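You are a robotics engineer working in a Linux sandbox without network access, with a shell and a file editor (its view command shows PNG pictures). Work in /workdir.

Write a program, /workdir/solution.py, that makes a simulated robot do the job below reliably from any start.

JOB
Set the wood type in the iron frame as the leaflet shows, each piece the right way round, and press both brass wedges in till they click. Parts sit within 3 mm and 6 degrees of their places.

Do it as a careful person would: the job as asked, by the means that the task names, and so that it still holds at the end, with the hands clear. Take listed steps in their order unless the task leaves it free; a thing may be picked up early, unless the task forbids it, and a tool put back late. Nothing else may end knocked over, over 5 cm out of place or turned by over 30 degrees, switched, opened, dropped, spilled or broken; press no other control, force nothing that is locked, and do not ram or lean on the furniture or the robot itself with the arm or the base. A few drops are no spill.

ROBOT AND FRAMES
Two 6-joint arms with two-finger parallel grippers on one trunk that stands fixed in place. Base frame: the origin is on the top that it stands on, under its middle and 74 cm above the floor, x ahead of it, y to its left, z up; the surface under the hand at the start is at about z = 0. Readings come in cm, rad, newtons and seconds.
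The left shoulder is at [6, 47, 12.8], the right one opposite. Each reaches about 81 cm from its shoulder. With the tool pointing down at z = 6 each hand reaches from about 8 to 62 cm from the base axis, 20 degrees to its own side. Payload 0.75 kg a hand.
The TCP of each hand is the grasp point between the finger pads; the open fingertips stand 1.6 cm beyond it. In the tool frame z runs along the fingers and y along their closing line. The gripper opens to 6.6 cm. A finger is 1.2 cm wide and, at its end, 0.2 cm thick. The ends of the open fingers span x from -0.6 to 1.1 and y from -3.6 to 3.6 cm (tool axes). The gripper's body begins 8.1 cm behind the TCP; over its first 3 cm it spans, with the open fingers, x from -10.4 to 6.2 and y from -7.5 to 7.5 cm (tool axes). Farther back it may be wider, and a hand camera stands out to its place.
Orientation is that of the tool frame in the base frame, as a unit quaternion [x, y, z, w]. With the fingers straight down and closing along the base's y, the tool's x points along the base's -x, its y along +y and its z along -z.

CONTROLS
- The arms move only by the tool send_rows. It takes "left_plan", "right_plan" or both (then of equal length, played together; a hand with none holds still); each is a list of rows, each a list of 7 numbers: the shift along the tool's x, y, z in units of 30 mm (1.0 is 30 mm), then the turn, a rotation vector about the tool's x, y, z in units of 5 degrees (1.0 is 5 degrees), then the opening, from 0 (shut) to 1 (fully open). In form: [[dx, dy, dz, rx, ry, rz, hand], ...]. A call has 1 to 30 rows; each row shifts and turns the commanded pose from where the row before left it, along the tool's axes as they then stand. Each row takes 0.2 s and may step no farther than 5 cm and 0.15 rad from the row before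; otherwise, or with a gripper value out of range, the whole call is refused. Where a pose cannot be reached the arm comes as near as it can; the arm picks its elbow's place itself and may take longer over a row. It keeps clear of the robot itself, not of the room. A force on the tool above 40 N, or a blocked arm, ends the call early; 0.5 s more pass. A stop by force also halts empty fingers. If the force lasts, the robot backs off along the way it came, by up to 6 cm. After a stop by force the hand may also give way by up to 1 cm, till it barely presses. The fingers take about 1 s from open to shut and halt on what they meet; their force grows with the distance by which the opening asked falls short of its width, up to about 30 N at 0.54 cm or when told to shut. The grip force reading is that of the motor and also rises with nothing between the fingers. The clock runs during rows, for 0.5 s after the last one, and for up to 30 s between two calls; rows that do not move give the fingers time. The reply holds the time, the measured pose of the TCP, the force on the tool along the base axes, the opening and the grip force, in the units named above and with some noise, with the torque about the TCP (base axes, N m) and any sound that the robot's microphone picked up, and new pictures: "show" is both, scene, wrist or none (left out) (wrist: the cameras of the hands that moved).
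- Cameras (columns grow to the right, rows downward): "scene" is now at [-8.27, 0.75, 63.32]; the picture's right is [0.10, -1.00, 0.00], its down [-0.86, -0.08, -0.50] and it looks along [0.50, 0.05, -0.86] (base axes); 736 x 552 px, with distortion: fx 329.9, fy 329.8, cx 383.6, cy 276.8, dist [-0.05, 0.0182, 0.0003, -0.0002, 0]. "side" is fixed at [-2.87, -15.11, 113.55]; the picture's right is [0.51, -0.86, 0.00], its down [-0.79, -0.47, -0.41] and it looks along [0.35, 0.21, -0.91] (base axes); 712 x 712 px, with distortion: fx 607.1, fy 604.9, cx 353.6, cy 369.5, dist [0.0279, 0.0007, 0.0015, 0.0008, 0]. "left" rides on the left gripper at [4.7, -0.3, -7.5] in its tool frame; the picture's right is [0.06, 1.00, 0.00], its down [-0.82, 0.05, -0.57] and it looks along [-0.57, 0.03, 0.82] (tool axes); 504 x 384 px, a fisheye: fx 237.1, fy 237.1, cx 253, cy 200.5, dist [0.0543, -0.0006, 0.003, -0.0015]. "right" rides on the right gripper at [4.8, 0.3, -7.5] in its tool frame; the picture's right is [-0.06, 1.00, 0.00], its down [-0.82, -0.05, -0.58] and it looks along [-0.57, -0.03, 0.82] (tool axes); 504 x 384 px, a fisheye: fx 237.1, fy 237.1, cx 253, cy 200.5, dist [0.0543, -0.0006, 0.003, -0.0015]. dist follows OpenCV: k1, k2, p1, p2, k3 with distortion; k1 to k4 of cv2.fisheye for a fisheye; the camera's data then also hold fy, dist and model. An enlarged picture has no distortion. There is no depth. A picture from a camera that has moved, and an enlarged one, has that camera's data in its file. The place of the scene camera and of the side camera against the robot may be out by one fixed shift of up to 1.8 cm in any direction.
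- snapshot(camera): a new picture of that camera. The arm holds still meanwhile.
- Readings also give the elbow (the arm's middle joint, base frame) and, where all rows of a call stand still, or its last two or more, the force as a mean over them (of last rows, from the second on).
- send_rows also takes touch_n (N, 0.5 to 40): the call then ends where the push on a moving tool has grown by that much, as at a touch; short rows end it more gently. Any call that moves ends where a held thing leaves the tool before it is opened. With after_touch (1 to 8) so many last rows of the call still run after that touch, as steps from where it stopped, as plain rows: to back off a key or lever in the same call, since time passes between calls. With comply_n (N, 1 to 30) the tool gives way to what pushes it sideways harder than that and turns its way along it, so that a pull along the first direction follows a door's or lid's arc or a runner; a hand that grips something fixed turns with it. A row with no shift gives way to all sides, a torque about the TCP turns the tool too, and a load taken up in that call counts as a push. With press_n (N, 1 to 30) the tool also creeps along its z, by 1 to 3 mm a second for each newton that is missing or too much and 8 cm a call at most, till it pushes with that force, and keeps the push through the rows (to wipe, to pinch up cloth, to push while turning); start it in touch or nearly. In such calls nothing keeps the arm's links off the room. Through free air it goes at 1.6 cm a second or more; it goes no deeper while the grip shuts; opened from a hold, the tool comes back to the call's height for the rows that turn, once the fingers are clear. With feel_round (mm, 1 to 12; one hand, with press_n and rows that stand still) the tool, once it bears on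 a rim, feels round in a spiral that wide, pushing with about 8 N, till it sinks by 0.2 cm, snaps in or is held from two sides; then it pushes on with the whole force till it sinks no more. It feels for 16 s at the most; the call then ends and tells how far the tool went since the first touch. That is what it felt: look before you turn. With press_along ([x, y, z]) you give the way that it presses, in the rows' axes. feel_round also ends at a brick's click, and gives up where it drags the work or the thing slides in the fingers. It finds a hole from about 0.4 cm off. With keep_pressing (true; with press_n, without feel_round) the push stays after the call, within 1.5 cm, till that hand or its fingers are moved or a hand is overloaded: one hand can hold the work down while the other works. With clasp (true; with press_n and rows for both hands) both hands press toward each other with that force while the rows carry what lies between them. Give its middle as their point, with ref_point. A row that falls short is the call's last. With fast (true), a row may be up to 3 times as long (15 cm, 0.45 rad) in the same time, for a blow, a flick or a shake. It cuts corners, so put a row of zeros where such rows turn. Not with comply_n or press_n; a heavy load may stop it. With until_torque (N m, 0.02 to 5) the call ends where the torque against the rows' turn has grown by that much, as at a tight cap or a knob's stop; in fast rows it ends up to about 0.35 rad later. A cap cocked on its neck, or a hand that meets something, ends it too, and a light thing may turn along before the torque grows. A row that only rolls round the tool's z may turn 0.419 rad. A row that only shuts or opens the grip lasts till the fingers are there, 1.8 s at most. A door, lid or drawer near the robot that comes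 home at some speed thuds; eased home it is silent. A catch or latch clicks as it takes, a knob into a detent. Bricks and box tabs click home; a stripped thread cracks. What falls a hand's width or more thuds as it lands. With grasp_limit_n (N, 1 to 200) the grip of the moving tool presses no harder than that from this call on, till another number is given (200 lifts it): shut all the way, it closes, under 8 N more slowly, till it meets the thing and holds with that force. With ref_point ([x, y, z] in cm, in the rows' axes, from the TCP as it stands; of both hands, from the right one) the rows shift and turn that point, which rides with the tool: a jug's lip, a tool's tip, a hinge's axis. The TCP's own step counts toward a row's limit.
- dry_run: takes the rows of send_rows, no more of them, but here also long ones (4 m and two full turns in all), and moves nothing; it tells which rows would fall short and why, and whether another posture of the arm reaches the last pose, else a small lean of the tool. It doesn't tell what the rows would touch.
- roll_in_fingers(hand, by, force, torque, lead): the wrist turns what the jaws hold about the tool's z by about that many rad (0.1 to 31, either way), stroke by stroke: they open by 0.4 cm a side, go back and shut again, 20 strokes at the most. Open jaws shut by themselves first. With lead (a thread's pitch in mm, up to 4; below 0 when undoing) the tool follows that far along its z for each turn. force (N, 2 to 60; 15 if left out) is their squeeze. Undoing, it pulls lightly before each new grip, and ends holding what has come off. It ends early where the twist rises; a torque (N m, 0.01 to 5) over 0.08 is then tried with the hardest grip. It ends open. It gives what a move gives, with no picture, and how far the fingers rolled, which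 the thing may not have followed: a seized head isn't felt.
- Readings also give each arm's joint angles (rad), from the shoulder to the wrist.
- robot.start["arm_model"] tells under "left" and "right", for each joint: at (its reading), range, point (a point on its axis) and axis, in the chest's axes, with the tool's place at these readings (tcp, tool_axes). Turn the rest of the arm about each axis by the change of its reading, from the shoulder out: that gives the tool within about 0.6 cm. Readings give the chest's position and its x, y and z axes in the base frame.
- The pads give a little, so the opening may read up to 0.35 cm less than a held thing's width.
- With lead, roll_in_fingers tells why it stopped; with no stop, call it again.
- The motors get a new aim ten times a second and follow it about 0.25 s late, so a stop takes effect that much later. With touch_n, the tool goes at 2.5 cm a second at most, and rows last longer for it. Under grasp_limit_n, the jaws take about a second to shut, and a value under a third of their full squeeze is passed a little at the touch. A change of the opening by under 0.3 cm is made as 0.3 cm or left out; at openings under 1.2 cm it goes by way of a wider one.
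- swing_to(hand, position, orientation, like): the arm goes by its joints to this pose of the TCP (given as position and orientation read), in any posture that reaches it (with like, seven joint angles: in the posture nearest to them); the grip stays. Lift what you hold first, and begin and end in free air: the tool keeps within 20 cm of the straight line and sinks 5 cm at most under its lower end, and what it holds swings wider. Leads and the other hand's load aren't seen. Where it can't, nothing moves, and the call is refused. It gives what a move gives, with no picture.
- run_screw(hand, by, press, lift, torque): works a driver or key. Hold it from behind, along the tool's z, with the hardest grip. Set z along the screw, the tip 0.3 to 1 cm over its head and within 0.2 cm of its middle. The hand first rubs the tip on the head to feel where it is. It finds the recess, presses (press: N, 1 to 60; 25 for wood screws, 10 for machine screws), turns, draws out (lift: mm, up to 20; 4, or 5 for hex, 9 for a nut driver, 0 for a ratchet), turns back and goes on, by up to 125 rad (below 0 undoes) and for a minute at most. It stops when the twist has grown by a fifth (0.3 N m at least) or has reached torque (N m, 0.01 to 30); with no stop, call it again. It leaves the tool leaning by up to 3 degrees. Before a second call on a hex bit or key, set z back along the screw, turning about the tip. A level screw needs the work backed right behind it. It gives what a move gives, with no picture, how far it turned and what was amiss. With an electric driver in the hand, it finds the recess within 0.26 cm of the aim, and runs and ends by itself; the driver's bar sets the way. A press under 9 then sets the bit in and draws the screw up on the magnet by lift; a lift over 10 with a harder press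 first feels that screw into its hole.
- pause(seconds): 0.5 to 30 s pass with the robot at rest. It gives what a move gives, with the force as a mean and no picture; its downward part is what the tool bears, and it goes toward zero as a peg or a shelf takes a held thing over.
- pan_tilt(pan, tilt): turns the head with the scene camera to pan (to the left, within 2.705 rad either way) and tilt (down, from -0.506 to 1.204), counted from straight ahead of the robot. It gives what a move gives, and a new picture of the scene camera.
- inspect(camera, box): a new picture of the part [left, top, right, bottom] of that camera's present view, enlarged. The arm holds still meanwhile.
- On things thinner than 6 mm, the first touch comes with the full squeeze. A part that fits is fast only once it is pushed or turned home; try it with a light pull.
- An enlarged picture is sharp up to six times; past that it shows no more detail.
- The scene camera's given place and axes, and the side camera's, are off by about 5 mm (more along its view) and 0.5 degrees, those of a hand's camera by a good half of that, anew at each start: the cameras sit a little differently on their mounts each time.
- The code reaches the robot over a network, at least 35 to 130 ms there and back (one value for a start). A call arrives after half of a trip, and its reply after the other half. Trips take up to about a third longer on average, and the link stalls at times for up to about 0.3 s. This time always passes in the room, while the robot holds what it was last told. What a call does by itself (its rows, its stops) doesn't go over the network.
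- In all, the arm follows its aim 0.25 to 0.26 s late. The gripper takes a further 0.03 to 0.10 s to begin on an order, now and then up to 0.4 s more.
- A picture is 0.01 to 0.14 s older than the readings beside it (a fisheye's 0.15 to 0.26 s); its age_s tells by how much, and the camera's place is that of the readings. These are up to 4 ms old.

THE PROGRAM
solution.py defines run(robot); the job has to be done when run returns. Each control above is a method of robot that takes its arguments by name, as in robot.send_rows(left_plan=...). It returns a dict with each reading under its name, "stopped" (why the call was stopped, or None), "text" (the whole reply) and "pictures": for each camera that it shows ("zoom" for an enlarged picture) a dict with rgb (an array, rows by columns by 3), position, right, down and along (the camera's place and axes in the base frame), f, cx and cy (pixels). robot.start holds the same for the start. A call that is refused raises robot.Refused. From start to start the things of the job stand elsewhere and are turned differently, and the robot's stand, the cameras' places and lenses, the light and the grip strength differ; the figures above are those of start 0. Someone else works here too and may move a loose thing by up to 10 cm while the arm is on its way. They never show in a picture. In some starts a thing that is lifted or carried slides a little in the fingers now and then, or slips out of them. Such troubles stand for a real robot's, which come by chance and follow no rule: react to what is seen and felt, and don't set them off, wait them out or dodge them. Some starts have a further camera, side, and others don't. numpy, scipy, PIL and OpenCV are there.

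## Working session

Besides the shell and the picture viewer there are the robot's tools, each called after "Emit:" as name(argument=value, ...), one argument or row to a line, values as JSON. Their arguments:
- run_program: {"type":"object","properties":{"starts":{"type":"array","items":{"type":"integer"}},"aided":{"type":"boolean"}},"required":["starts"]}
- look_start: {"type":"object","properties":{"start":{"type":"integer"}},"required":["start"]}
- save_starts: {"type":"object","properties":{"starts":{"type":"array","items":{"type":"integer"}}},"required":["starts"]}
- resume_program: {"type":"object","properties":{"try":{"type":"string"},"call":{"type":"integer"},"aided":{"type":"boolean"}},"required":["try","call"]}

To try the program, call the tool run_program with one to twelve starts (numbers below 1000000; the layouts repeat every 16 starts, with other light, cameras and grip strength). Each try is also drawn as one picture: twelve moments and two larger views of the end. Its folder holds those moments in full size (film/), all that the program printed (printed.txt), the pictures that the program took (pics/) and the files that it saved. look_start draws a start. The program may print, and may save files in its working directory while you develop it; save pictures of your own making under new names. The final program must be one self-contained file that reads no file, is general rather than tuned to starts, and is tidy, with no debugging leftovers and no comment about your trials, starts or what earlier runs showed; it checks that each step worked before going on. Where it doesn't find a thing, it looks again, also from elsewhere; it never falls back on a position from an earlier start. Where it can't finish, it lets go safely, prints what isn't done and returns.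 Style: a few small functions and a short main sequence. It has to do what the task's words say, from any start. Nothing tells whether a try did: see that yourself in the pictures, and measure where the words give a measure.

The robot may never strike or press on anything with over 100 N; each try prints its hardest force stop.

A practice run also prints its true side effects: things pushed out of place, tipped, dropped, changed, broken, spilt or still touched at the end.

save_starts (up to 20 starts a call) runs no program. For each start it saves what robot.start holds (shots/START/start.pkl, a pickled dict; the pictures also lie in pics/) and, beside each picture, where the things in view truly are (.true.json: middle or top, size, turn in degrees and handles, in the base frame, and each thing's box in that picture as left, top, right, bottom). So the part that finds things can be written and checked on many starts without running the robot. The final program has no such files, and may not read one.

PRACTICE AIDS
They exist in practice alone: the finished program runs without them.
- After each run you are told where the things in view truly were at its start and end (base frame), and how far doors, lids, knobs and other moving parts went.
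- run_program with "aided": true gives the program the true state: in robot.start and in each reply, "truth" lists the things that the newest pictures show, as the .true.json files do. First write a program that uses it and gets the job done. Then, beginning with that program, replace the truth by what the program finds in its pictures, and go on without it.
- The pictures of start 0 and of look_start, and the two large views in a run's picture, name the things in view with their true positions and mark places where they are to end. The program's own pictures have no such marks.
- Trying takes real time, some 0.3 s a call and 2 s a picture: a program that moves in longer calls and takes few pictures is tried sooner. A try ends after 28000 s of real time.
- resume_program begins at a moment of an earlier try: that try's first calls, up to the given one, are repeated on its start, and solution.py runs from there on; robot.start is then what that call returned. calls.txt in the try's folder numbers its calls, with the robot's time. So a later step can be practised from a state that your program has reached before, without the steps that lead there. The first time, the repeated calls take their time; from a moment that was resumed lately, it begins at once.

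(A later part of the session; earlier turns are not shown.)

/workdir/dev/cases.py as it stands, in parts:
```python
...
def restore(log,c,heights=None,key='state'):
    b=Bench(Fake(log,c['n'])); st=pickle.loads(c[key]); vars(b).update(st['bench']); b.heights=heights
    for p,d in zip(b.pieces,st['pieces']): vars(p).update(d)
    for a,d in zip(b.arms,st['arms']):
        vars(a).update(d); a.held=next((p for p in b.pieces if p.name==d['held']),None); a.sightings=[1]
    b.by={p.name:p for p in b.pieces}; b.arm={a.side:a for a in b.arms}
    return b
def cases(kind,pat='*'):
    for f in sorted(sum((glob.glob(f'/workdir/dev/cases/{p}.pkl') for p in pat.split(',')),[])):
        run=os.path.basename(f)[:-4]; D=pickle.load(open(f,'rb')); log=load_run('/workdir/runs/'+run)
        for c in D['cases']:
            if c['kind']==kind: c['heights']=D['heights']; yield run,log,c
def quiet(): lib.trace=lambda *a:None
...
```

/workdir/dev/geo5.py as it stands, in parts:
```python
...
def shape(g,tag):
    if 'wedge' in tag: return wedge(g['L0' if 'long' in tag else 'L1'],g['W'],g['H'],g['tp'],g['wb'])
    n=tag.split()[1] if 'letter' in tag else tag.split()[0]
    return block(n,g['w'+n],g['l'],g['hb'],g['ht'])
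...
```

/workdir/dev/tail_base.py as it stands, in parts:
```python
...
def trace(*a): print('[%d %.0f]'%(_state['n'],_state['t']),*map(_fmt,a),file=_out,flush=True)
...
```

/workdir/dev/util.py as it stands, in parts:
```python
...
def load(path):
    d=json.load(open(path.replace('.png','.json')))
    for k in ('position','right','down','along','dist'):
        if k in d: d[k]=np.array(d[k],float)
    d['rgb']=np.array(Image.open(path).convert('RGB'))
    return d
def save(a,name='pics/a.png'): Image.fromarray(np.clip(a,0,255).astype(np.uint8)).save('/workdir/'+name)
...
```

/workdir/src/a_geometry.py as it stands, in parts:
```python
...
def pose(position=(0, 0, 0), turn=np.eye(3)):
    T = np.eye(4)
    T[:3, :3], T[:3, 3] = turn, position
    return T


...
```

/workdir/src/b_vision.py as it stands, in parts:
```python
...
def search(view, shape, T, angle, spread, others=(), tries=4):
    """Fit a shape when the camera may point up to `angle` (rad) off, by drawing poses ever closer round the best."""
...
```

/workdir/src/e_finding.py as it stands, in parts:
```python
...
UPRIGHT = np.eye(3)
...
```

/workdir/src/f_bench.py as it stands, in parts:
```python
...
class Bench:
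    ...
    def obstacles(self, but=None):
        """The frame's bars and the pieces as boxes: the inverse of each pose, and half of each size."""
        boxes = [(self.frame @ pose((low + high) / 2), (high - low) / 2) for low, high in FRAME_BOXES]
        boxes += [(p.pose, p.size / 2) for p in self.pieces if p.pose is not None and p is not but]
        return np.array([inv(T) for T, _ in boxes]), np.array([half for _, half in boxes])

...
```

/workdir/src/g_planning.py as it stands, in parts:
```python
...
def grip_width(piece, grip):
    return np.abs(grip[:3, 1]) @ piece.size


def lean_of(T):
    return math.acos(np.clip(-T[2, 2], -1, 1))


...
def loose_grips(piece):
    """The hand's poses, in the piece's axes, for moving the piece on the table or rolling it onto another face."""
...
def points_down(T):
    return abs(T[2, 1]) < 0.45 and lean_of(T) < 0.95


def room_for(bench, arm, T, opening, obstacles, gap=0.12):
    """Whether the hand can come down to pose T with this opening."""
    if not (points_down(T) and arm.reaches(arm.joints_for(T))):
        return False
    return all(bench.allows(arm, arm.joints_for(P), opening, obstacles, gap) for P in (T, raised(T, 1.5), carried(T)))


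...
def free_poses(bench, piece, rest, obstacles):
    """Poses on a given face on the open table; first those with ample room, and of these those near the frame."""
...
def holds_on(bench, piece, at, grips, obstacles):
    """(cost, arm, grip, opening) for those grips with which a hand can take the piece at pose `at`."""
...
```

```bash
cd /workdir && cat src/b_vision.py | sed -n 1,181p; sed -n 1,70p src/a_geometry.py | grep -n "^def \|^class "
```

```text
# ---------------------------------------------------------------- pictures and edge fits

FISHEYE_RIM = 1.15


def tone(rgb):
    """Colours on a scale on which a colour cast or a shadow only adds a constant."""
    return np.log(np.asarray(rgb, np.float32) + 12)


class View:
    """A picture with its lens; `pose` is the camera's place as the robot reports it."""

    def __init__(self, picture):
        self.rgb = picture['rgb']
        self.tones = cv2.GaussianBlur(tone(self.rgb), (0, 0), 0.7)
        axes = np.column_stack([picture['right'], picture['down'], picture['along']])
        self.pose = pose(picture['position'], Rotation.from_matrix(axes).as_matrix())
        self.focal = np.array([picture['f'], picture.get('fy', picture['f'])])
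        self.centre = np.array([picture['cx'], picture['cy']])
        self.fisheye = picture.get('model') == 'fisheye'
        self.dist = np.array(picture.get('dist', np.zeros(5)), float)
        self.size, self.fingers = np.array(self.rgb.shape[1::-1]), []

    def project(self, points):
        """Pixels of points given in the camera's axes."""
        xy, z, k = points[..., :2], points[..., 2:], self.dist
        if self.fisheye:
            a = np.minimum(np.arctan2(np.linalg.norm(xy, axis=-1, keepdims=True), z), 1.7)
            xy = unit(xy) * a * np.polyval([k[3], k[2], k[1], k[0], 1], a * a)
        else:
            xy = xy / np.maximum(z, 1e-3)
            r2 = (xy * xy).sum(-1, keepdims=True)
            p = np.array([k[3], k[2]])
            xy = xy * (np.polyval([k[4], k[1], k[0], 1], np.minimum(r2, 4)) + 2 * (xy @ p)[..., None]) + r2 * p
        return xy * self.focal + self.centre

    def rays(self, pixels):
        """Unit rays, in the camera's axes, through pixels."""
        K = np.array([[self.focal[0], 0, self.centre[0]], [0, self.focal[1], self.centre[1]], [0, 0, 1]])
        undistort = cv2.fisheye.undistortPoints if self.fisheye else cv2.undistortPoints
        xy = undistort(np.array(pixels, float).reshape(-1, 1, 2), K, self.dist).reshape(-1, 2)
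        return unit(np.c_[xy, np.ones(len(xy))])

    def shows(self, pixels, margin=3):
        inside = ((pixels > margin) & (pixels < self.size - 1 - margin)).all(-1)
        if self.fisheye:
            inside &= np.linalg.norm((pixels - self.centre) / self.focal, axis=-1) < FISHEYE_RIM
        return inside

    @cached_property
    def clear(self):
        """A picture, a quarter of the view's size, of where the fingers leave the view free."""
        pixels = np.stack(np.meshgrid(*(np.arange(0, size, 4) for size in self.size)), -1)
        free = np.isinf(cast(self.fingers, self.rays(pixels))[0]).reshape(pixels.shape[:2])
        return (free & self.shows(pixels)).astype(np.float32)

    def box_round(self, points, smallest):
        """A part of the picture, of its own proportions, that holds points given in the camera's axes."""
        pixels = self.project(points)
        half = self.size * np.clip((np.ptp(pixels, axis=0) / self.size).max(), smallest, 1) / 2
        middle = np.clip((pixels.min(0) + pixels.max(0)) / 2, half, self.size - half)
        return [int(edge) for edge in np.r_[middle - half, middle + half]]

    def sample(self, pixels, image=None):
        """The tones at a 2-d array of pixels."""
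        pixels = np.clip(pixels, -1e4, 1e4).astype(np.float32)
        return cv2.remap(self.tones if image is None else image, pixels[..., 0], pixels[..., 1],
                         cv2.INTER_LINEAR, borderMode=cv2.BORDER_REPLICATE)


class Edges:
    """The edge points of a shape at pose T (camera axes) that a view should show, with the colour step at each."""

    def __init__(self, view, shape, T, others=(), gap=1.0, creases=False):
        bodies = [(shape, T), *others]
        points = apply(T, shape.points)
        pixels = view.project(points)
        along = view.project(points + 0.01 * shape.tangents @ T[:3, :3].T) - pixels
        keep = np.flatnonzero(view.shows(pixels) & (points[:, 2] > 0.5))
        distance = np.linalg.norm(points[keep], axis=1)
        keep = keep[cast(bodies, unit(points[keep]))[0] > distance - 0.02]
        rays = unit(points[keep])
        across = unit(np.cross(rays, shape.tangents[keep] @ T[:3, :3].T)) * gap / view.focal[0]
        normals = unit(along[keep] @ np.array([[0, 1], [-1, 0]]))
        normals *= np.sign(((view.project(rays + across) - pixels[keep]) * normals).sum(1))[:, None]
        (depth0, before, face0), (depth1, after, face1) = (cast(bodies, unit(rays + k * across)) for k in (-1, 1))
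        crease = (before == after) & ((face0 * face1).sum(1) < 0.97) & (before != TABLE) & creases
        good = ((before != after) | crease) & (before != UNKNOWN) & (after != UNKNOWN)
        step = tone(COLOURS)[after] - tone(COLOURS)[before]
        first, second = np.minimum(before, after), np.maximum(before, after)
        hue_only = (first == STONE) & np.isin(second, (WOOD, DARK_WOOD))  # in a shadow, stone is darker than wood
        step = np.where(crease[:, None], 1.0, step - np.where(hue_only, 1, 0.5)[:, None] * step.mean(1, keepdims=True))
        self.view, self.points, self.pixels = view, shape.points[keep[good]], pixels[keep[good]]
        self.normals, self.steps, self.creases = normals[good], unit(step[good]), crease[good]
        self.outward = (np.where(depth0 < depth1, 1.0, -1.0) * ~crease)[good]
        self.either_way = np.where(crease, 1.0, 0.5 * ((first == TABLE) & (second == BRASS)))[good, None]

    def slopes(self, reach):
        """The slope of the expected colour step at each whole pixel along each point's normal.

        At a crease, and at brass, which may be black or glaring, a step in brightness counts either way."""
        line = self.pixels[:, None] + np.arange(-reach - 1, reach + 2)[:, None] * self.normals[:, None]
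        side = (self.normals @ np.array([[0, 1], [-1, 0]]))[:, None]
        tones = sum(self.view.sample(line + k * side) for k in (-1.2, 0, 1.2)) / 3
        change = (tones[:, 2:] - tones[:, :-2]) / 2
        slope, brightness = np.einsum('nkc,nc->nk', change, self.steps), np.abs(change.sum(-1)) / math.sqrt(3)
        return np.where(self.either_way > 0, np.maximum(slope, self.either_way * brightness), slope)

    def find(self, reach):
        """The offset of the likeliest edge within reach of each point, and how much to trust it."""
        slope = self.slopes(reach + 4)
        soft = np.maximum(slope[:, :-6] + slope[:, 6:], 0) / 2  # a shadow's edge slopes as much beside its middle
        slope = slope[:, 3:-3]
        left, mid, right = slope[:, :-2], slope[:, 1:-1], slope[:, 2:]
        offsets = np.arange(-reach, reach + 1)
        merit = np.where((mid >= left) & (mid > right), mid - soft[:, 1:-1], 0) / (1 + (offsets / reach) ** 2)
        n, k = np.arange(len(merit)), merit.argmax(1)
        bend = np.minimum(left[n, k] - 2 * mid[n, k] + right[n, k], -1e-9)
        fraction = np.clip(0.5 * (left[n, k] - right[n, k]) / bend, -0.5, 0.5)
        return offsets[k] + fraction, np.clip((merit[n, k] - 0.012) / 0.04, 0, 1)

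    def scores(self, poses, blur):
        """For each pose of the shape, how well the blurred picture slopes across its edges where nothing hides them."""
        if not len(self.points):
            return np.zeros(len(poses))
        image = cv2.GaussianBlur(self.view.tones, (0, 0), blur)
        pick = slice(None, None, 1 + len(self.points) // 200)
        pixels = self.view.project(apply_all(poses, self.points[pick]))
        half = self.normals[pick] * blur
        step = self.view.sample(pixels + half, image) - self.view.sample(pixels - half, image)
        step = np.clip(np.einsum('knc,nc->kn', step, self.steps[pick]), -0.1, 0.35)
        return (step * self.view.sample(pixels / 4, self.view.clear)).mean(1)


class Fit:
    """A shape's pose in the camera's axes, refined from T on its edges.

    `spread` is how far the pose may be off T (cm and rad, in the shape's axes); `share` is the part of the
    edge points that were found where the pose puts them, `ends` the same for the shape's two ends along x,
    and `merit` counts the creases as well.
    Shadows and glare make a thing look a little larger or smaller, so that is a seventh unknown."""

    def __init__(self, view, shape, T, spread, others=(), reaches=(10, 6, 4, 2, 2)):
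        prior, start = np.diag(1 / np.r_[spread, 0.7] ** 2), T
        self.share, self.count, self.ends, self.merit, self.information = 0.0, 0, 0.0, 0.0, np.zeros((6, 6))
        for reach in reaches:
            edges = Edges(view, shape, T, others, creases=reach <= 4)
            if len(edges.points) < 12:
                self.share, self.count, self.merit = 0.0, 0, 0.0
                break
            offsets, trust = edges.find(reach)
            trust = trust * np.where(edges.creases, 0.4, 1.0)
            J = np.column_stack([((view.project(apply(T @ twist(d), edges.points)) - edges.pixels)
                                  * edges.normals).sum(1) for d in np.eye(6) * 1e-4]) / 1e-4
            J, so_far, step = np.c_[J, edges.outward], np.r_[untwist(inv(start) @ T), 0], np.zeros(7)
            for scale in np.geomspace(reach, max(0.7, reach / 5), 8):
                weights = trust / (1 + ((J @ step - offsets) / scale) ** 2) ** 2
                weights *= 100 / max(100, weights.sum())
                information = J.T @ (J * weights[:, None])
                step = np.linalg.solve(information + prior, J.T @ (weights * offsets) - prior @ so_far)
            T, self.information = T @ twist(step[:6]), information[:6, :6]
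            found = (np.abs(J @ step - offsets) < 1.0) & (trust > 0.2)
            self.count = int(found[~edges.creases].sum())
            self.share, self.merit = self.count / max(1, (~edges.creases).sum()), found.sum() / (len(found) + 30)
            at_ends = (np.abs(edges.points[:, 0]) > shape.corners[:, 0].max() - 0.01) & ~edges.creases
            self.ends = found[at_ends].mean() if at_ends.sum() > 4 else 1.0
        self.pose = T


def search(view, shape, T, angle, spread, others=(), tries=4):
    """Fit a shape when the camera may point up to `angle` (rad) off, by drawing poses ever closer round the best."""
    edges, random, fits = Edges(view, shape, T, others), np.random.default_rng(0), []
    while len(fits) < tries and not (fits and fits[-1].share > 0.85):
        mean, scatter = np.zeros(6), np.diag([8 * angle] * 3 + [angle / 2] * 3) ** 2
        for blur in np.geomspace(max(2.0, angle * view.focal[0] / (4 + 2 * len(fits))), 1.5, 7):
            steps = random.multivariate_normal(mean, scatter, 700)
            best = steps[np.argsort(-edges.scores(twist(steps) @ T, blur))[:35]]
            mean, scatter = best.mean(0), 1.4 * np.cov(best.T)
        fits.append(Fit(view, shape, twist(best[0]) @ T, spread, others, reaches=(10, 6, 4, 2, 2)))
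    return max(fits, key=lambda fit: fit.share * min(fit.count, 100))
3:def rot(axis, angle):
12:def pose(position=(0, 0, 0), turn=np.eye(3)):
18:def flat(x, y, z, yaw=0.0):
22:def raised(T, height):
26:def swivelled(T, yaw):
30:def inv(T):
34:def apply(T, points):
38:def apply_all(poses, points):
42:def twist(v):
49:def untwist(T):
53:def yaw_of(T):
57:def wrap(angle, period=2 * np.pi):
61:def unit(v):
65:class Solid:
```

```bash
cd /workdir && cat runs/031_start112/printed.txt | cut -c1-200; grep -v -e settle -e route runs/031_start112/trace.txt | awk '{n=substr($1,2)+0; if(n>=80)print}' | cut -c1-170 | head -70;  ls runs/031_start112/pics | grep png | tail -60 | tr '\n' ' '
```

```text
Looking again, because the right arm was stopped: stopped in row 19 (right hand): the held thing left the tool; the commanded pose is now the measured one.
Looking again, because the diamond strip was not found.
Looking again, because no hand can get at the diamond strip.
Looking again, because no hand can get at the diamond strip.
Looking again, because no hand can get at the diamond strip.
Looking again, because no hand can get at the diamond strip.
Not done: the diamond strip is not in its place.
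Not done: the far stick is not in its place.
Not done: the near stick is not in its place.
Not done: the star block is not in its place.
Not done: the S block is not in its place.
Not done: the K block is not in its place.
Not done: the N block is not in its place.
Not done: the A block is not in its place.
Not done: the H block is not in its place.
Not done: the T block is not in its place.
Not done: the heart block is not in its place.
Not done: the long wedge is not in its place.
Not done: the short wedge is not in its place.
[80 210] scene 0 0.81
[81 210] check 0.70 458
[81 210] match [('diamond strip', 7.9, 0.21), ('near stick', 5.6, 0.13)]
[81 210] match [('star block', 11.6, np.float32(0.71)), ('heart block', 11.1, np.float32(0.7))]
[81 210]       merits star block 0.18 0.17
[81 210] match [('diamond strip', 5.5, 0.15), ('near stick', 3.4, 0.08)]
[81 210] match [('T block', 7.1, 0.65), ('heart block', 7.1, 0.69)]
[82 214] scene 0.00 0.83
[83 214] match []
[83 214] match [('long wedge', 15.5, np.float32(0.88)), ('short wedge', 11.1, np.float32(0.91))]
[83 214]       merits long wedge 0.81 0.55 0.56 0.54
[84 214] match []
[84 214] match [('short wedge', 13.0, np.float32(0.93)), ('S block', 0.0, 0.0)]
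[84 214]       merits short wedge 0.71 0.28 0.30 0.36
[85 214] match []
[85 214] match [('heart block', 12.3, np.float32(0.87)), ('T block', 6.8, np.float32(0.46))]
[85 214]       merits heart block 0.44 0.44
[86 214] match []
[86 214] match [('H block', 14.3, np.float32(0.78)), ('N block', 12.7, np.float32(0.68))]
[86 214]       merits H block 0.74
[87 214] match []
[87 214] match [('T block', 4.9, np.float32(0.33)), ('S block', 3.9, np.float32(0.27))]
[88 214] match [('far stick', 60.7, np.float32(0.88)), ('near stick', 60.7, np.float32(0.88))]
[88 214]       merits far stick 0.84
[89 214] match [('near stick', 52.1, np.float32(0.9)), ('diamond strip', 14.7, np.float32(0.32))]
[89 214]       merits near stick 0.46
[90 214] match []
[90 214] match [('T block', 15.4, np.float32(0.78)), ('S block', 11.4, np.float32(0.59))]
[90 214]       merits T block 0.81 0.65
[91 214] match []
[91 214] match [('K block', 12.4, np.float32(0.79)), ('N block', 9.6, np.float32(0.63))]
[91 214]       merits K block 0.65 0.44
[92 214] match []
[92 214] match [('A block', 18.2, np.float32(0.79)), ('N block', 12.4, np.float32(0.59))]
[92 214]       merits A block 0.86 0.46
[93 214] match []
[93 214] match [('N block', 14.2, np.float32(0.77)), ('S block', 8.2, np.float32(0.52))]
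[93 214]       merits N block 0.69
[94 214] match []
[94 214] match [('S block', 13.3, np.float32(0.76))]
[94 214]       merits S block 0.76
[95 214] match []
[95 214] match []
[96 214] match []
[96 214] match []
[97 214] match []
[97 214] match []
[98 222] scene 0.60 0.82
[99 222] match []
[99 222] match []
[100 222] match []
[100 222] match []
[101 222] match []
[101 222] match []
[102 225] scene -0.60 0.87
[103 225] match []
[103 225] match []
[104 225] match []
[104 225] match []
[105 225] match []
[105 225] match []
[106 225] match []
[106 225] match []
[106 225] match [('diamond strip', 9.1, 0.22)]
[106 225] match []
[106 225] match []
[106 225] match []
[106 225] match []
[106 225] match []
[106 225] match []
217_zoom.png 218_zoom.png 219_zoom.png 220_zoom.png 221_zoom.png 222_zoom.png 223_zoom.png 224_zoom.png 225_zoom.png 226_zoom.png 227_zoom.png 228_zoom.png 229_zoom.png 230_zoom.png 231_zoom.png 232_zoom.png 233_scene.png 234_zoom.png 235_zoom.png 236_zoom.png 237_zoom.png 238_zoom.png 239_scene.png 240_zoom.png 241_zoom.png 242_zoom.png 243_zoom.png 244_zoom.png 245_zoom.png 246_scene.png 247_zoom.png 248_scene.png 249_zoom.png 250_zoom.png 251_zoom.png 252_zoom.png 253_zoom.png 254_zoom.png 255_zoom.png 256_zoom.png 257_zoom.png 258_zoom.png 259_zoom.png 260_zoom.png 261_zoom.png 262_zoom.png 263_zoom.png 264_scene.png 265_zoom.png 266_zoom.png 267_zoom.png 268_zoom.png 269_zoom.png 270_scene.png 271_zoom.png 272_zoom.png 273_zoom.png 274_zoom.png 275_zoom.png 276_zoom.png 
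```

```bash
cd /workdir && python - <<'E'
import pickle,glob,re,collections
C=collections.Counter()
for f in sorted(glob.glob('runs/0[123]*/trace.txt')):
    for l in open(f):
        m=re.search(r'press (\d+) .*snap',l)
        if m: C[m.group(1)]+=1
print(C)
for f in sorted(glob.glob('runs/0[123]*/printed.txt')):
    t=open(f).read()
    n=t.count('held thing left')
    if n or 'click' in t.replace('have clicked',''):
        tr=f.replace('printed','trace')
        try:
            L=open(tr).read().split('\n')
        except: 
            print(f.split('/')[1],n); continue
        last='';out=[]
        for l in L:
            if ' MOVE ' in l: last=' '.join(l.split()[3:5])
            if 'TROUBLE' in l and 'held thing' in l: out.append(last)
        print(f.split('/')[1],out,'OK' if 'The type is set' in t else 'FAIL')
E
```

```text
Counter({'21': 53, '14': 45, '6': 6})
015_start0 [] FAIL
015_start3 [] FAIL
015_start4 [] FAIL
016_start5 ['far stick'] OK
016_start6 ['long wedge'] OK
017_start12 ['far stick'] OK
019_start10 [] FAIL
020_start27 ['long wedge'] OK
021_start19 ['diamond strip'] FAIL
022_start4 ['far stick'] OK
024_start42 ['diamond strip'] OK
024_start43 ['diamond strip', 'diamond strip'] OK
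024_start44 ['far stick'] OK
025_start102 1
025_start107 2
031_start112 ['diamond strip'] FAIL
031_start113 ['long wedge', 'long wedge', 'long wedge'] FAIL
031_start117 ['short wedge', 'short wedge'] FAIL
031_start151 [] FAIL
```

```bash
cd /workdir/dev && ls ../runs/031_start112/pics | grep png | sed -n 28,48p | tr '\n' ' '; python - <<'E'
from util import *
import glob
fs=sorted(glob.glob('/workdir/runs/031_start112/pics/*_zoom.png'))
fs=[f for f in fs if int(f.split('/')[-1][:3])>75]
a=np.array(Image.open(fs[0]).convert('RGB'))
f2=sorted(glob.glob('/workdir/runs/031_start112/film/*'))
print(fs[0],f2)
b=np.array(Image.open(f2[-1]).convert('RGB'))
b=cv2.resize(b,(int(b.shape[1]*a.shape[0]/b.shape[0]),a.shape[0]))
save(np.hstack([a,b]))
E
grep -v -e settle -e route -e "match \[\]" ../runs/031_start112/trace.txt | awk '{n=substr($1,2)+0; if(n>=107 && n<200)print}' | grep -i -e strip -e TROUBLE -e star | cut -c1-170 | head -30
```

```text
047_left.png 050_left.png 054_left.png 062_zoom.png 063_right.png 066_right.png 070_right.png 076_right.png 078_right.png 081_right.png 085_right.png 087_right.png 092_right.png 103_scene.png 104_zoom.png 105_scene.png 106_zoom.png 107_zoom.png 108_zoom.png 109_zoom.png 110_zoom.png /workdir/runs/031_start112/pics/104_zoom.png ['/workdir/runs/031_start112/film/00_0s.png', '/workdir/runs/031_start112/film/01_16s.png', '/workdir/runs/031_start112/film/02_56s.png', '/workdir/runs/031_start112/film/03_89s.png', '/workdir/runs/031_start112/film/04_117s.png', '/workdir/runs/031_start112/film/05_179s.png', '/workdir/runs/031_start112/film/06_214s.png', '/workdir/runs/031_start112/film/07_275s.png', '/workdir/runs/031_start112/film/08_324s.png', '/workdir/runs/031_start112/film/09_372s.png', '/workdir/runs/031_start112/film/10_431s.png', '/workdir/runs/031_start112/film/11_435s.png']
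[125 267] TROUBLE the diamond strip was not found
[128 275] match [('diamond strip', 7.9, 0.21), ('near stick', 5.5, 0.13)]
[128 275] match [('star block', 11.6, np.float32(0.71)), ('heart block', 11.1, np.float32(0.71))]
[128 275]       merits star block 0.18 0.18
[128 275] match [('diamond strip', 5.8, 0.16), ('near stick', 3.6, 0.08)]
[128 275] match [('diamond strip', 3.4, 0.09), ('near stick', 1.8, 0.04)]
[136 279] match [('near stick', 52.2, np.float32(0.9)), ('diamond strip', 14.5, np.float32(0.32))]
[149 287] match [('diamond strip', 34.8, np.float32(0.59))]
[156 291] match [('diamond strip', 3.6, 0.08)]
[156 291] match [('diamond strip', 59.8, np.float32(0.94))]
[156 291]       merits diamond strip 0.03 0.03
[156 291] TROUBLE no hand can get at the diamond strip
[158 324] match [('diamond strip', 7.9, 0.21), ('near stick', 5.5, 0.13)]
[158 324] match [('star block', 11.6, np.float32(0.71)), ('heart block', 11.1, np.float32(0.71))]
[158 324]       merits star block 0.18 0.18
[158 324] match [('diamond strip', 5.9, 0.16), ('near stick', 3.7, 0.09)]
[158 324] match [('diamond strip', 3.4, 0.09), ('near stick', 1.7, 0.04)]
[166 328] match [('near stick', 52.2, np.float32(0.9)), ('diamond strip', 14.7, np.float32(0.32))]
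[179 335] match [('diamond strip', 34.7, np.float32(0.59))]
[187 339] match [('diamond strip', 0.0, 0.0)]
[187 339] match [('diamond strip', 3.2, 0.07)]
[187 339] match [('diamond strip', 59.9, np.float32(0.93))]
[187 339]       merits diamond strip 0.02 0.03
[187 339] TROUBLE no hand can get at the diamond strip
[189 372] match [('diamond strip', 7.9, 0.21), ('near stick', 5.5, 0.13)]
[189 372] match [('star block', 11.6, np.float32(0.71)), ('heart block', 11.1, np.float32(0.71))]
[189 372]       merits star block 0.17 0.18
[189 372] match [('diamond strip', 5.8, 0.16), ('near stick', 3.7, 0.08)]
[189 372] match [('diamond strip', 2.7, 0.07), ('near stick', 2.0, 0.05)]
[197 375] match [('near stick', 52.1, np.float32(0.9)), ('diamond strip', 14.8, np.float32(0.32))]
```

View /workdir/pics/a.png

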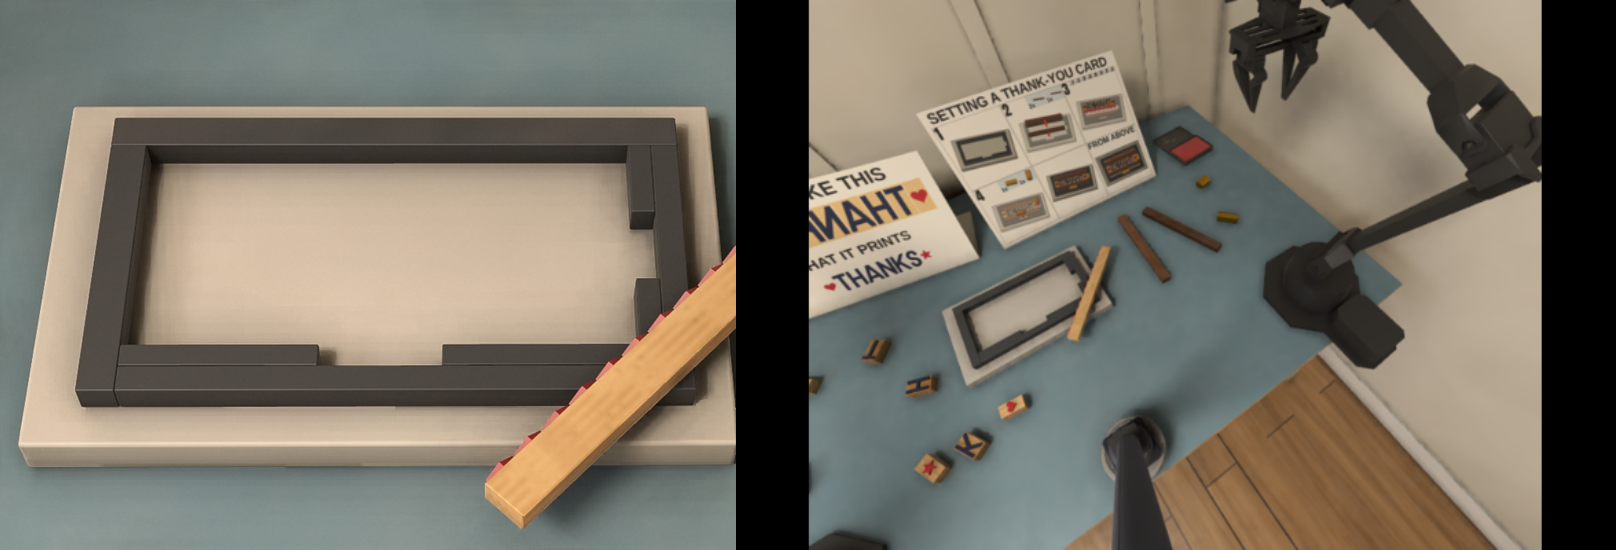

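```bash
cd /workdir && cat dev/tail_base.py dev/tail_p5.py dev/build.py; python - <<'E'
import pickle
L=pickle.load(open('runs/031_start113/log.pkl','rb'))
for t in L[482][2]['truth']: print(t)
E
cat dev/data.py dev/lib.py | head -60
```

```text
import pickle, traceback, time
_state={'t':0,'n':0,'truth':None}
def _fmt(a):
    if isinstance(a,np.ndarray): return np.array2string(a,precision=2,suppress_small=True,max_line_width=200,separator=' ').replace('\n','')
    if isinstance(a,(float,np.floating)): return '%.2f'%a
    return str(a)
_out=open('trace.txt','w')
def trace(*a): print('[%d %.0f]'%(_state['n'],_state['t']),*map(_fmt,a),file=_out,flush=True)
class Log:
    def __init__(s,robot):
        s.r=robot; s.log=[]; s.start=robot.start; s.Refused=robot.Refused; s.add('start',{},robot.start)
    def add(s,name,kw,r):
        d={k:v for k,v in r.items() if k!='pictures'}
        d['pictures']={c:{k:v for k,v in p.items() if k!='rgb'} for c,p in r.get('pictures',{}).items()}
        s.log.append((name,kw,d)); _state['t']=r.get('t',_state['t']); _state['n']=len(s.log)-1
        if r.get('truth'): _state['truth']=r['truth']
        for k in r:
            if 'sound' in k and r[k]: trace('SOUND',r[k])
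    def __getattr__(s,name):
        def f(**kw):
            r=getattr(s.r,name)(**kw); s.add(name,kw,r); return r
        return f
def truth(bench,arm,piece):
    if 'truth' not in arm.robot.start: return
    r={'truth':_state['truth']}; key=piece.name.replace(' block',' type').replace('far ','').replace('near ','').replace('diamond ','').replace(' wedge',' brass').lower()
    at=(arm.pose@arm.hold if arm.held is piece else piece.pose)[:3,3]
    ts=sorted((t for t in r['truth'] if (' '+key) in ' '+t['name']),key=lambda t:np.linalg.norm(t['centre']-at))
    if ts: trace('   TRUE',ts[0]['name'],ts[0]['centre'],ts[0]['yaw'],'tilt',ts[0]['tilt'],'true-believed',bench.frame[:3,:3].T@(ts[0]['centre']-at))
import os
RESUME='/workdir/dev/resume.txt'
_resume=pickle.load(open(open(RESUME).read().strip(),'rb')) if os.path.exists(RESUME) else None
_saved={}
def save_state(bench):
    names=[p.name for p in bench.pieces]
    st=dict(bench={k:v for k,v in vars(bench).items() if k not in('robot','pieces','arms')},
        pieces=[{k:v for k,v in vars(p).items() if k not in('shape','cover','in_hand','failed')} for p in bench.pieces],
        arms=[{k:(v.name if k=='held' and v else v) for k,v in vars(a).items() if k!='robot'} for a in bench.arms],
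        start={k:v for k,v in bench.robot.start.items() if k!='truth'})
    st['start']['pictures']={c:dict(p,rgb=np.zeros_like(p['rgb'][:,:,:3]) if 0 else p['rgb']) for c,p in st['start']['pictures'].items() if c in('left','right')}
    _saved[_state['n']+_offset]=pickle.dumps({k:v for k,v in st.items() if k!='start'}); _saved['start']=st['start']
_offset=0
if _resume:
    _n=int(open('/workdir/dev/resume_call.txt').read()); _offset=_n
    _st=pickle.loads(_resume[_n]); _init=Bench.__init__; _ready=get_ready
    def _restore(s,robot):
        now=robot.start; robot.start=_resume['start']; _init(s,robot); vars(s).update(_st['bench'])
        for p,d in zip(s.pieces,_st['pieces']): vars(p).update({k:v for k,v in d.items() if k not in('goal','seat','hull','size')})
        for a,d in zip(s.arms,_st['arms']):
            vars(a).update(d); a.held=next((p for p in s.pieces if p.name==d['held']),None)
        if 'truth' in now: robot.start=dict(robot.start,truth=now['truth'])
    Bench.__init__=_restore
    def get_ready(bench):
        global get_ready
        get_ready=_ready
_main=globals().get('run')
_keep={}
def keep(name,*a): _keep.setdefault(name,[]).append((_state['n'],)+a)
def run(robot):
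    L=Log(robot); t0=time.process_time()
    try: _main(L)
    except Exception: traceback.print_exc(file=__import__('sys').stdout)
    finally:
        pickle.dump(_saved,open('states.pkl','wb')); pickle.dump(L.log,open('log.pkl','wb')); pickle.dump(_keep,open("keep.pkl","wb")); trace('cpu',time.process_time()-t0)
# drop some pieces on purpose over or beside the frame, and hide one from the head
import random
_job=_main
def _main(robot):
    global try_entry
    rng=random.Random(int(robot.start['left_position'][0]*100)+1); names=[p.name for p in leaflet_pieces()]
    todo={rng.choice(names[:3]),*rng.sample(names[3:11],2),rng.choice(names[11:])}; real=try_entry; hidden=rng.choice(names[3:])
    def try_entry(bench,arm,seat,way):
        piece=arm.held
        if piece.name in todo:
            todo.discard(piece.name)
            T=bench.frame@flat(rng.uniform(-4,4),rng.uniform(-4,4),0)@seat@flat(0,0,0,rng.uniform(-.3,.3))
            travel(bench,arm,carried(T@inv(arm.hold),piece)); arm.set_fingers(FULL_WIDTH); arm.set_fingers(0); trace('DROP',piece.name); truth(bench,arm,piece)
            raise Trouble('DROPPED '+piece.name)
        return real(bench,arm,seat,way)
    survey=Bench.survey; once=[1]
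    def blind(bench):
        survey(bench)
        if once:
            once.pop(); p=next(p for p in bench.pieces if p.name==hidden); trace('HIDDEN',hidden,p.pose[:3,3]); p.pose=None
    Bench.survey=blind
    _job(robot)
import sys,glob,re
tail=sys.argv[1] if len(sys.argv)>1 else 'dev'
parts=[open(f).read().rstrip()+'\n' for f in sorted(glob.glob('/workdir/src/*.py'))]
s='\n\n'.join(parts)
if tail=='final':
    s=''.join(l for l in s.splitlines(True) if not l.rstrip().endswith('#D'))
else:
    s+='\n\n'+open('/workdir/dev/tail_base.py').read()
    if tail!='dev': s+='\n\n'+open(f'/workdir/dev/tail_{tail}.py').read()
open('/workdir/solution.py','w').write(s)
compile(s,'solution.py','exec'); print('built',len(s.splitlines()),'lines')
import os
if os.path.exists('/workdir/dev/resume.txt'): os.remove('/workdir/dev/resume.txt')
if len(sys.argv)>3:
    open('/workdir/dev/resume.txt','w').write(f'/workdir/runs/{sys.argv[2]}/states.pkl'); open('/workdir/dev/resume_call.txt','w').write(sys.argv[3])
{'name': 'star type block', 'centre': [30.1, -0.5, 3.2], 'size': [2.5, 4.2, 2.3], 'yaw': -90.0, 'tilt': 0, 'foot_top_z': [2.0, 4.3]}
{'name': 'letter s type block', 'centre': [30.1, -2.9, 3.2], 'size': [2.3, 4.2, 2.3], 'yaw': -90.0, 'tilt': 0, 'foot_top_z': [2.0, 4.3]}
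{'name': 'letter k type block', 'centre': [30.1, -5.5, 3.2], 'size': [2.8, 4.2, 2.3], 'yaw': -90.0, 'tilt': 0, 'foot_top_z': [2.0, 4.3]}
{'name': 'letter n type block', 'centre': [30.1, -8.2, 3.2], 'size': [2.7, 4.2, 2.3], 'yaw': -90.0, 'tilt': 0, 'foot_top_z': [2.0, 4.3]}
{'name': 'letter a type block', 'centre': [30.1, -11.1, 3.2], 'size': [3.0, 4.2, 2.3], 'yaw': -90.0, 'tilt': 0, 'foot_top_z': [2.0, 4.3]}
{'name': 'letter h type block', 'centre': [30.1, -13.9, 3.2], 'size': [2.6, 4.2, 2.3], 'yaw': -90.0, 'tilt': 0, 'foot_top_z': [2.0, 4.3]}
{'name': 'letter t type block', 'centre': [30.1, -16.4, 3.2], 'size': [2.4, 4.2, 2.3], 'yaw': -90.0, 'tilt': 0, 'foot_top_z': [2.0, 4.3]}
{'name': 'heart type block', 'centre': [30.1, -18.7, 3.2], 'size': [2.2, 4.2, 2.3], 'yaw': -90.0, 'tilt': 0, 'foot_top_z': [2.0, 4.3]}
{'name': 'diamond border strip', 'centre': [34.9, -10.0, 3.2], 'size': [21.4, 1.2, 2.3], 'yaw': 90.0, 'tilt': 0, 'foot_top_z': [2.0, 4.3]}
{'name': 'spacing stick', 'centre': [27.0, -10.0, 2.7], 'size': [21.4, 2.1, 1.4], 'yaw': 90.0, 'tilt': 0, 'foot_top_z': [2.0, 3.4]}
{'name': 'spacing stick', 'centre': [33.3, -10.0, 2.7], 'size': [21.4, 2.1, 1.4], 'yaw': -90.0, 'tilt': 0, 'foot_top_z': [2.0, 3.4]}
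{'name': 'long brass wedge', 'centre': [26.5, -63.6, 0.9], 'size': [5.0, 1.8, 2.2], 'yaw': -98.0, 'tilt': 61, 'foot_top_z': [-0.4, 2.2]}
{'name': 'short brass wedge', 'centre': [28.9, -56.1, 0.9], 'size': [1.8, 3.4, 2.2], 'yaw': -171.0, 'tilt': 90, 'foot_top_z': [0.0, 1.8]}
{'name': 'ink pad', 'centre': [56.4, -66.0, 0.8], 'size': [11.0, 14.4, 1.6], 'yaw': -82.0, 'tilt': 0, 'foot_top_z': [0.0, 1.6]}
from lib import *
PIECES=leaflet_pieces()
BY={p.name:p for p in PIECES}
def piece_of(name):
    if 'stick' in name: return BY['far stick']
    if 'strip' in name: return BY['diamond strip']
    if 'wedge' in name: return BY[name.split()[0]+' wedge']
    w=name.split(); return BY[(w[1].upper() if w[0]=='letter' else w[0])+' block']
def true_poses(t):
    p=piece_of(t['name']); P=flat(*t['centre'][:2],0,np.radians(t['yaw']))
    if p.kind!='wedge': return [raised(P,p.size[2]/2)]
    return [P@flat(0,0,0.9,np.radians(a+(90 if 'short' in p.name else 0)))@pose(turn=rot('x',np.pi/2)) for a in (0,180)]
def things(log):
    T={}
    for n,kw,d in log:
        for t in d.get('truth') or []:
            if not any(k in t['name'] for k in('card','leaflet','pad')): T[t['name'],tuple(t['centre'])]=t
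    return list(T.values())
RUNS=sorted(glob.glob('/workdir/runs/00[78]_start*'),key=lambda s:int(s.split('start')[1]))
import glob,os
for _f in sorted(glob.glob('/workdir/src/*.py')): exec(compile(open(_f).read(),_f,'exec'))
from util import *
np.set_printoptions(linewidth=200,suppress=True,precision=2)
def trace(*a): print(*a)
def keep(*a): pass
def draw(view,edges,img=None,found=None,scale=1):
    img=cv2.resize(view.rgb,None,fx=scale,fy=scale,interpolation=cv2.INTER_CUBIC) if img is None else img
    for i,p in enumerate(edges.pixels):
        c=(255,0,255) if edges.creases[i] else (0,255,0)
        q=((p+.5)*scale-.5)
        cv2.circle(img,tuple((q*16).astype(int)),12,c,-1,cv2.LINE_AA,4)
    return img
def truth(*a): pass
def save_state(*a): pass
```

```bash
cd /workdir
cd dev && export OMP_NUM_THREADS=1 && cat replay.py cases.py && ls cases && for s in 117 113 112; do python replay.py 031_start$s 2>&1 | tail -2; done
```

```text
"""Replay logged runs through their own solution.py and record the state before each look."""
import sys,os,glob,pickle,numpy as np
sys.path.insert(0,'/workdir/dev')
from util import load_run
class Done(BaseException): pass
class Fake:
    class Refused(Exception): pass
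    def __init__(s,log): s.log=log; s.n=0; s.start=log[0][2]
    def __getattr__(s,name):
        def f(**kw):
            s.n+=1
            if s.n>=len(s.log): raise Done()
            assert s.log[s.n][0]==name,(s.n,name,s.log[s.n][0])
            return s.log[s.n][2]
        return f
def state(bench):
    return pickle.dumps(dict(bench={k:v for k,v in vars(bench).items() if k not in('robot','pieces','arms','heights')},
        pieces=[{k:v for k,v in vars(p).items() if k in('pose','moves')} for p in bench.pieces],
        arms=[{k:(v.name if k=='held' and v else v) for k,v in vars(a).items() if k not in('robot','sightings')} for a in bench.arms]))
def replay(run):
    log=load_run(run); robot=Fake(log); G={'__name__':'sol'}; os.chdir('/tmp/rp'); cases=[]
    src=open(run+'/solution.py').read(); tail=next((src[src.index(k):] for k in ('# topple some','# drop some') if k in src),''); src=src[:src.index('import pickle, traceback')]
    G.update(trace=lambda *a:None,keep=lambda *a:None,truth=lambda *a:None,save_state=lambda *a:None)
    exec(src,G); B={}
    def wrap(name):
        f=G[name]
        def g(bench,arm,*a,**k):
            c=dict(kind=name,n=robot.n+(name=='sight_piece'),state=state(bench),arm=arm.side,caller=sys._getframe(1).f_code.co_name,kw=k)
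            if name=='sight_piece': c.update(piece=a[0].name,slide=a[1])
            r=f(bench,arm,*a,**k); c.update(result=getattr(r,"share",r),after=state(bench)); cases.append(c); return r
        G[name]=g
    wrap('sight_piece'); wrap('sight_held')
    def wrapm(name):
        f=getattr(G['Bench'],name)
        def g(bench,*a,**k):
            B['b']=bench; c=dict(kind=name,n=robot.n+1,state=state(bench)); cases.append(c); r=f(bench,*a,**k); c.update(after=state(bench)); return r
        setattr(G['Bench'],name,g)
    wrapm('check_frame'); wrapm('survey')
    m=G['next_move']
    def nm(bench,piece):
        cases.append(dict(kind='next_move',n=robot.n,state=state(bench),piece=piece.name)); return m(bench,piece)
    G['next_move']=nm
    G['_main']=G['run']; exec(tail,G)
    try: G['_main'](robot)
    except (Done,Exception) as e: print('ended',type(e).__name__,str(e)[:60])
    print(run,robot.n,len(log),len(cases))
    pickle.dump(dict(cases=cases,heights=B['b'].heights),open('/workdir/dev/cases/'+os.path.basename(run)+'.pkl','wb'))
if __name__=='__main__':
    for run in sorted(sum((glob.glob('/workdir/runs/'+a+'*') for a in sys.argv[1:]),[])): replay(run)
from lib import *
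import lib,sys
class Fake:
    class Refused(Exception): pass
    def __init__(s,log,n): s.log=log; s.n=n-1; s.start=log[0][2]
    def __getattr__(s,name):
        def f(**kw):
            s.n+=1; assert s.log[s.n][0]==name,(s.n,name,s.log[s.n][0]); return s.log[s.n][2]
        return f
_pieces=leaflet_pieces(); 
import copy
lib.leaflet_pieces=lambda:[copy.copy(p) for p in _pieces]
def restore(log,c,heights=None,key='state'):
    b=Bench(Fake(log,c['n'])); st=pickle.loads(c[key]); vars(b).update(st['bench']); b.heights=heights
    for p,d in zip(b.pieces,st['pieces']): vars(p).update(d)
    for a,d in zip(b.arms,st['arms']):
        vars(a).update(d); a.held=next((p for p in b.pieces if p.name==d['held']),None); a.sightings=[1]
    b.by={p.name:p for p in b.pieces}; b.arm={a.side:a for a in b.arms}
    return b
def cases(kind,pat='*'):
    for f in sorted(sum((glob.glob(f'/workdir/dev/cases/{p}.pkl') for p in pat.split(',')),[])):
        run=os.path.basename(f)[:-4]; D=pickle.load(open(f,'rb')); log=load_run('/workdir/runs/'+run)
        for c in D['cases']:
            if c['kind']==kind: c['heights']=D['heights']; yield run,log,c
def quiet(): lib.trace=lambda *a:None
def true_at(log,n,piece,near):
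    while not log[n][2].get('truth'): n-=1
    key=piece.name.replace(' block',' type').replace('far ','').replace('near ','').replace('diamond ','').replace(' wedge',' brass').lower()
    ts=sorted((t for t in log[n][2]['truth'] if (' '+key) in ' '+t['name']),key=lambda t:np.linalg.norm(t['centre']-near))
    return ts[0] if ts else None
016_start5.pkl
016_start6.pkl
016_start7.pkl
016_start8.pkl
017_start10.pkl
017_start11.pkl
017_start12.pkl
017_start13.pkl
017_start14.pkl
017_start15.pkl
017_start17.pkl
017_start9.pkl
018_start10.pkl
018_start14.pkl
018_start9.pkl
019_start10.pkl
019_start14.pkl
019_start9.pkl
020_start18.pkl
020_start19.pkl
020_start20.pkl
020_start21.pkl
020_start22.pkl
020_start23.pkl
020_start24.pkl
020_start25.pkl
020_start26.pkl
020_start27.pkl
020_start28.pkl
020_start30.pkl
021_start19.pkl
021_start29.pkl
021_start31.pkl
021_start32.pkl
021_start34.pkl
023_start0.pkl
023_start1.pkl
023_start5.pkl
023_start6.pkl
024_start37.pkl
024_start38.pkl
024_start39.pkl
024_start40.pkl
024_start41.pkl
024_start42.pkl
024_start43.pkl
024_start44.pkl
024_start45.pkl
024_start46.pkl
024_start51.pkl
024_start67.pkl
026_start103.pkl
Not done: the short wedge is not in its place.
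/workdir/runs/031_start117 653 654 125
Not done: the short wedge is not in its place.
/workdir/runs/031_start113 779 780 133
Not done: the short wedge is not in its place.
/workdir/runs/031_start112 250 251 19
```

```bash
cd /workdir/dev && export OMP_NUM_THREADS=1 && cat > t_loop.py <<'E'
from cases import *
quiet()
for run,log,c in cases('next_move','031_start117'):
    if c['n'] not in (452,476,498): continue
    b=restore(log,c,c['heights']); p=b.by[c['piece']]; ob=b.obstacles(but=p)
    print(c['n'],p.pose)
    holds=sorted(holds_on(b,p,p.pose,loose_grips(p),ob),key=lambda h:h[0])
    right=[h for h in holds if points_down(h[2])]
    print(len(holds),[(h[1].side,round(np.degrees(lean_of(p.pose@h[2]))),round(np.degrees(lean_of(h[2]))),h[3]) for h in right])
    n=0;ok=0
    for T in islice(free_poses(b,p,UPRIGHT,ob),800):
        n+=1; ok+=any(room_for(b,h[1],T@h[2],grip_width(p,h[2])+1,ob) for h in right)
    print(n,ok)
E
python t_loop.py; grep -h "merits" ../runs/02[04]*/trace.txt | awk '{n=substr($1,2)+0; if(n<25){k=$5; v=$6; print k,v}}' | sort -k1,1 -k2,2n | awk '{a[$1]=a[$1]" "$2; c[$1]++} END{for(k in a){print k,c[k],substr(a[k],1,150)}}'
```

```text
452 [[ -0.16   0.99  -0.    42.72]
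 [  0.99   0.16   0.   -54.82]
 [  0.    -0.    -1.     1.11]
 [  0.     0.     0.     1.  ]]
17 []
800 0
476 [[-0.    0.71  0.7  14.03]
 [ 0.   -0.7   0.71 -4.04]
 [ 1.    0.    0.    1.66]
 [ 0.    0.    0.    1.  ]]
21 [('left', 38, 52, np.float64(3.4000000000000004)), ('right', 38, 52, np.float64(3.4000000000000004))]
800 0
498 [[-0.    0.71  0.7  14.11]
 [-0.   -0.7   0.71  0.03]
 [ 1.   -0.    0.    1.6 ]
 [ 0.    0.    0.    1.  ]]
19 [('left', 38, 52, np.float64(3.4000000000000004)), ('right', 38, 52, np.float64(3.4000000000000004))]
800 0
wedge 46  0.35 0.41 0.41 0.43 0.48 0.52 0.55 0.55 0.58 0.58 0.59 0.61 0.63 0.66 0.67 0.67 0.67 0.68 0.68 0.69 0.69 0.70 0.70 0.71 0.71 0.72 0.73 0.73 0.73 0.74
strip 23  0.71 0.71 0.73 0.73 0.73 0.73 0.74 0.74 0.75 0.75 0.76 0.76 0.76 0.78 0.78 0.79 0.79 0.80 0.83 0.83 0.84 0.84 0.86
block 192  0.58 0.60 0.62 0.63 0.63 0.63 0.64 0.64 0.64 0.65 0.66 0.66 0.66 0.66 0.67 0.67 0.67 0.67 0.68 0.68 0.68 0.68 0.68 0.69 0.69 0.69 0.69 0.69 0.69 0.69
stick 48  0.46 0.55 0.55 0.56 0.58 0.58 0.60 0.61 0.62 0.62 0.63 0.64 0.65 0.66 0.66 0.66 0.68 0.69 0.71 0.71 0.72 0.74 0.74 0.75 0.76 0.76 0.79 0.80 0.81 0.81
```

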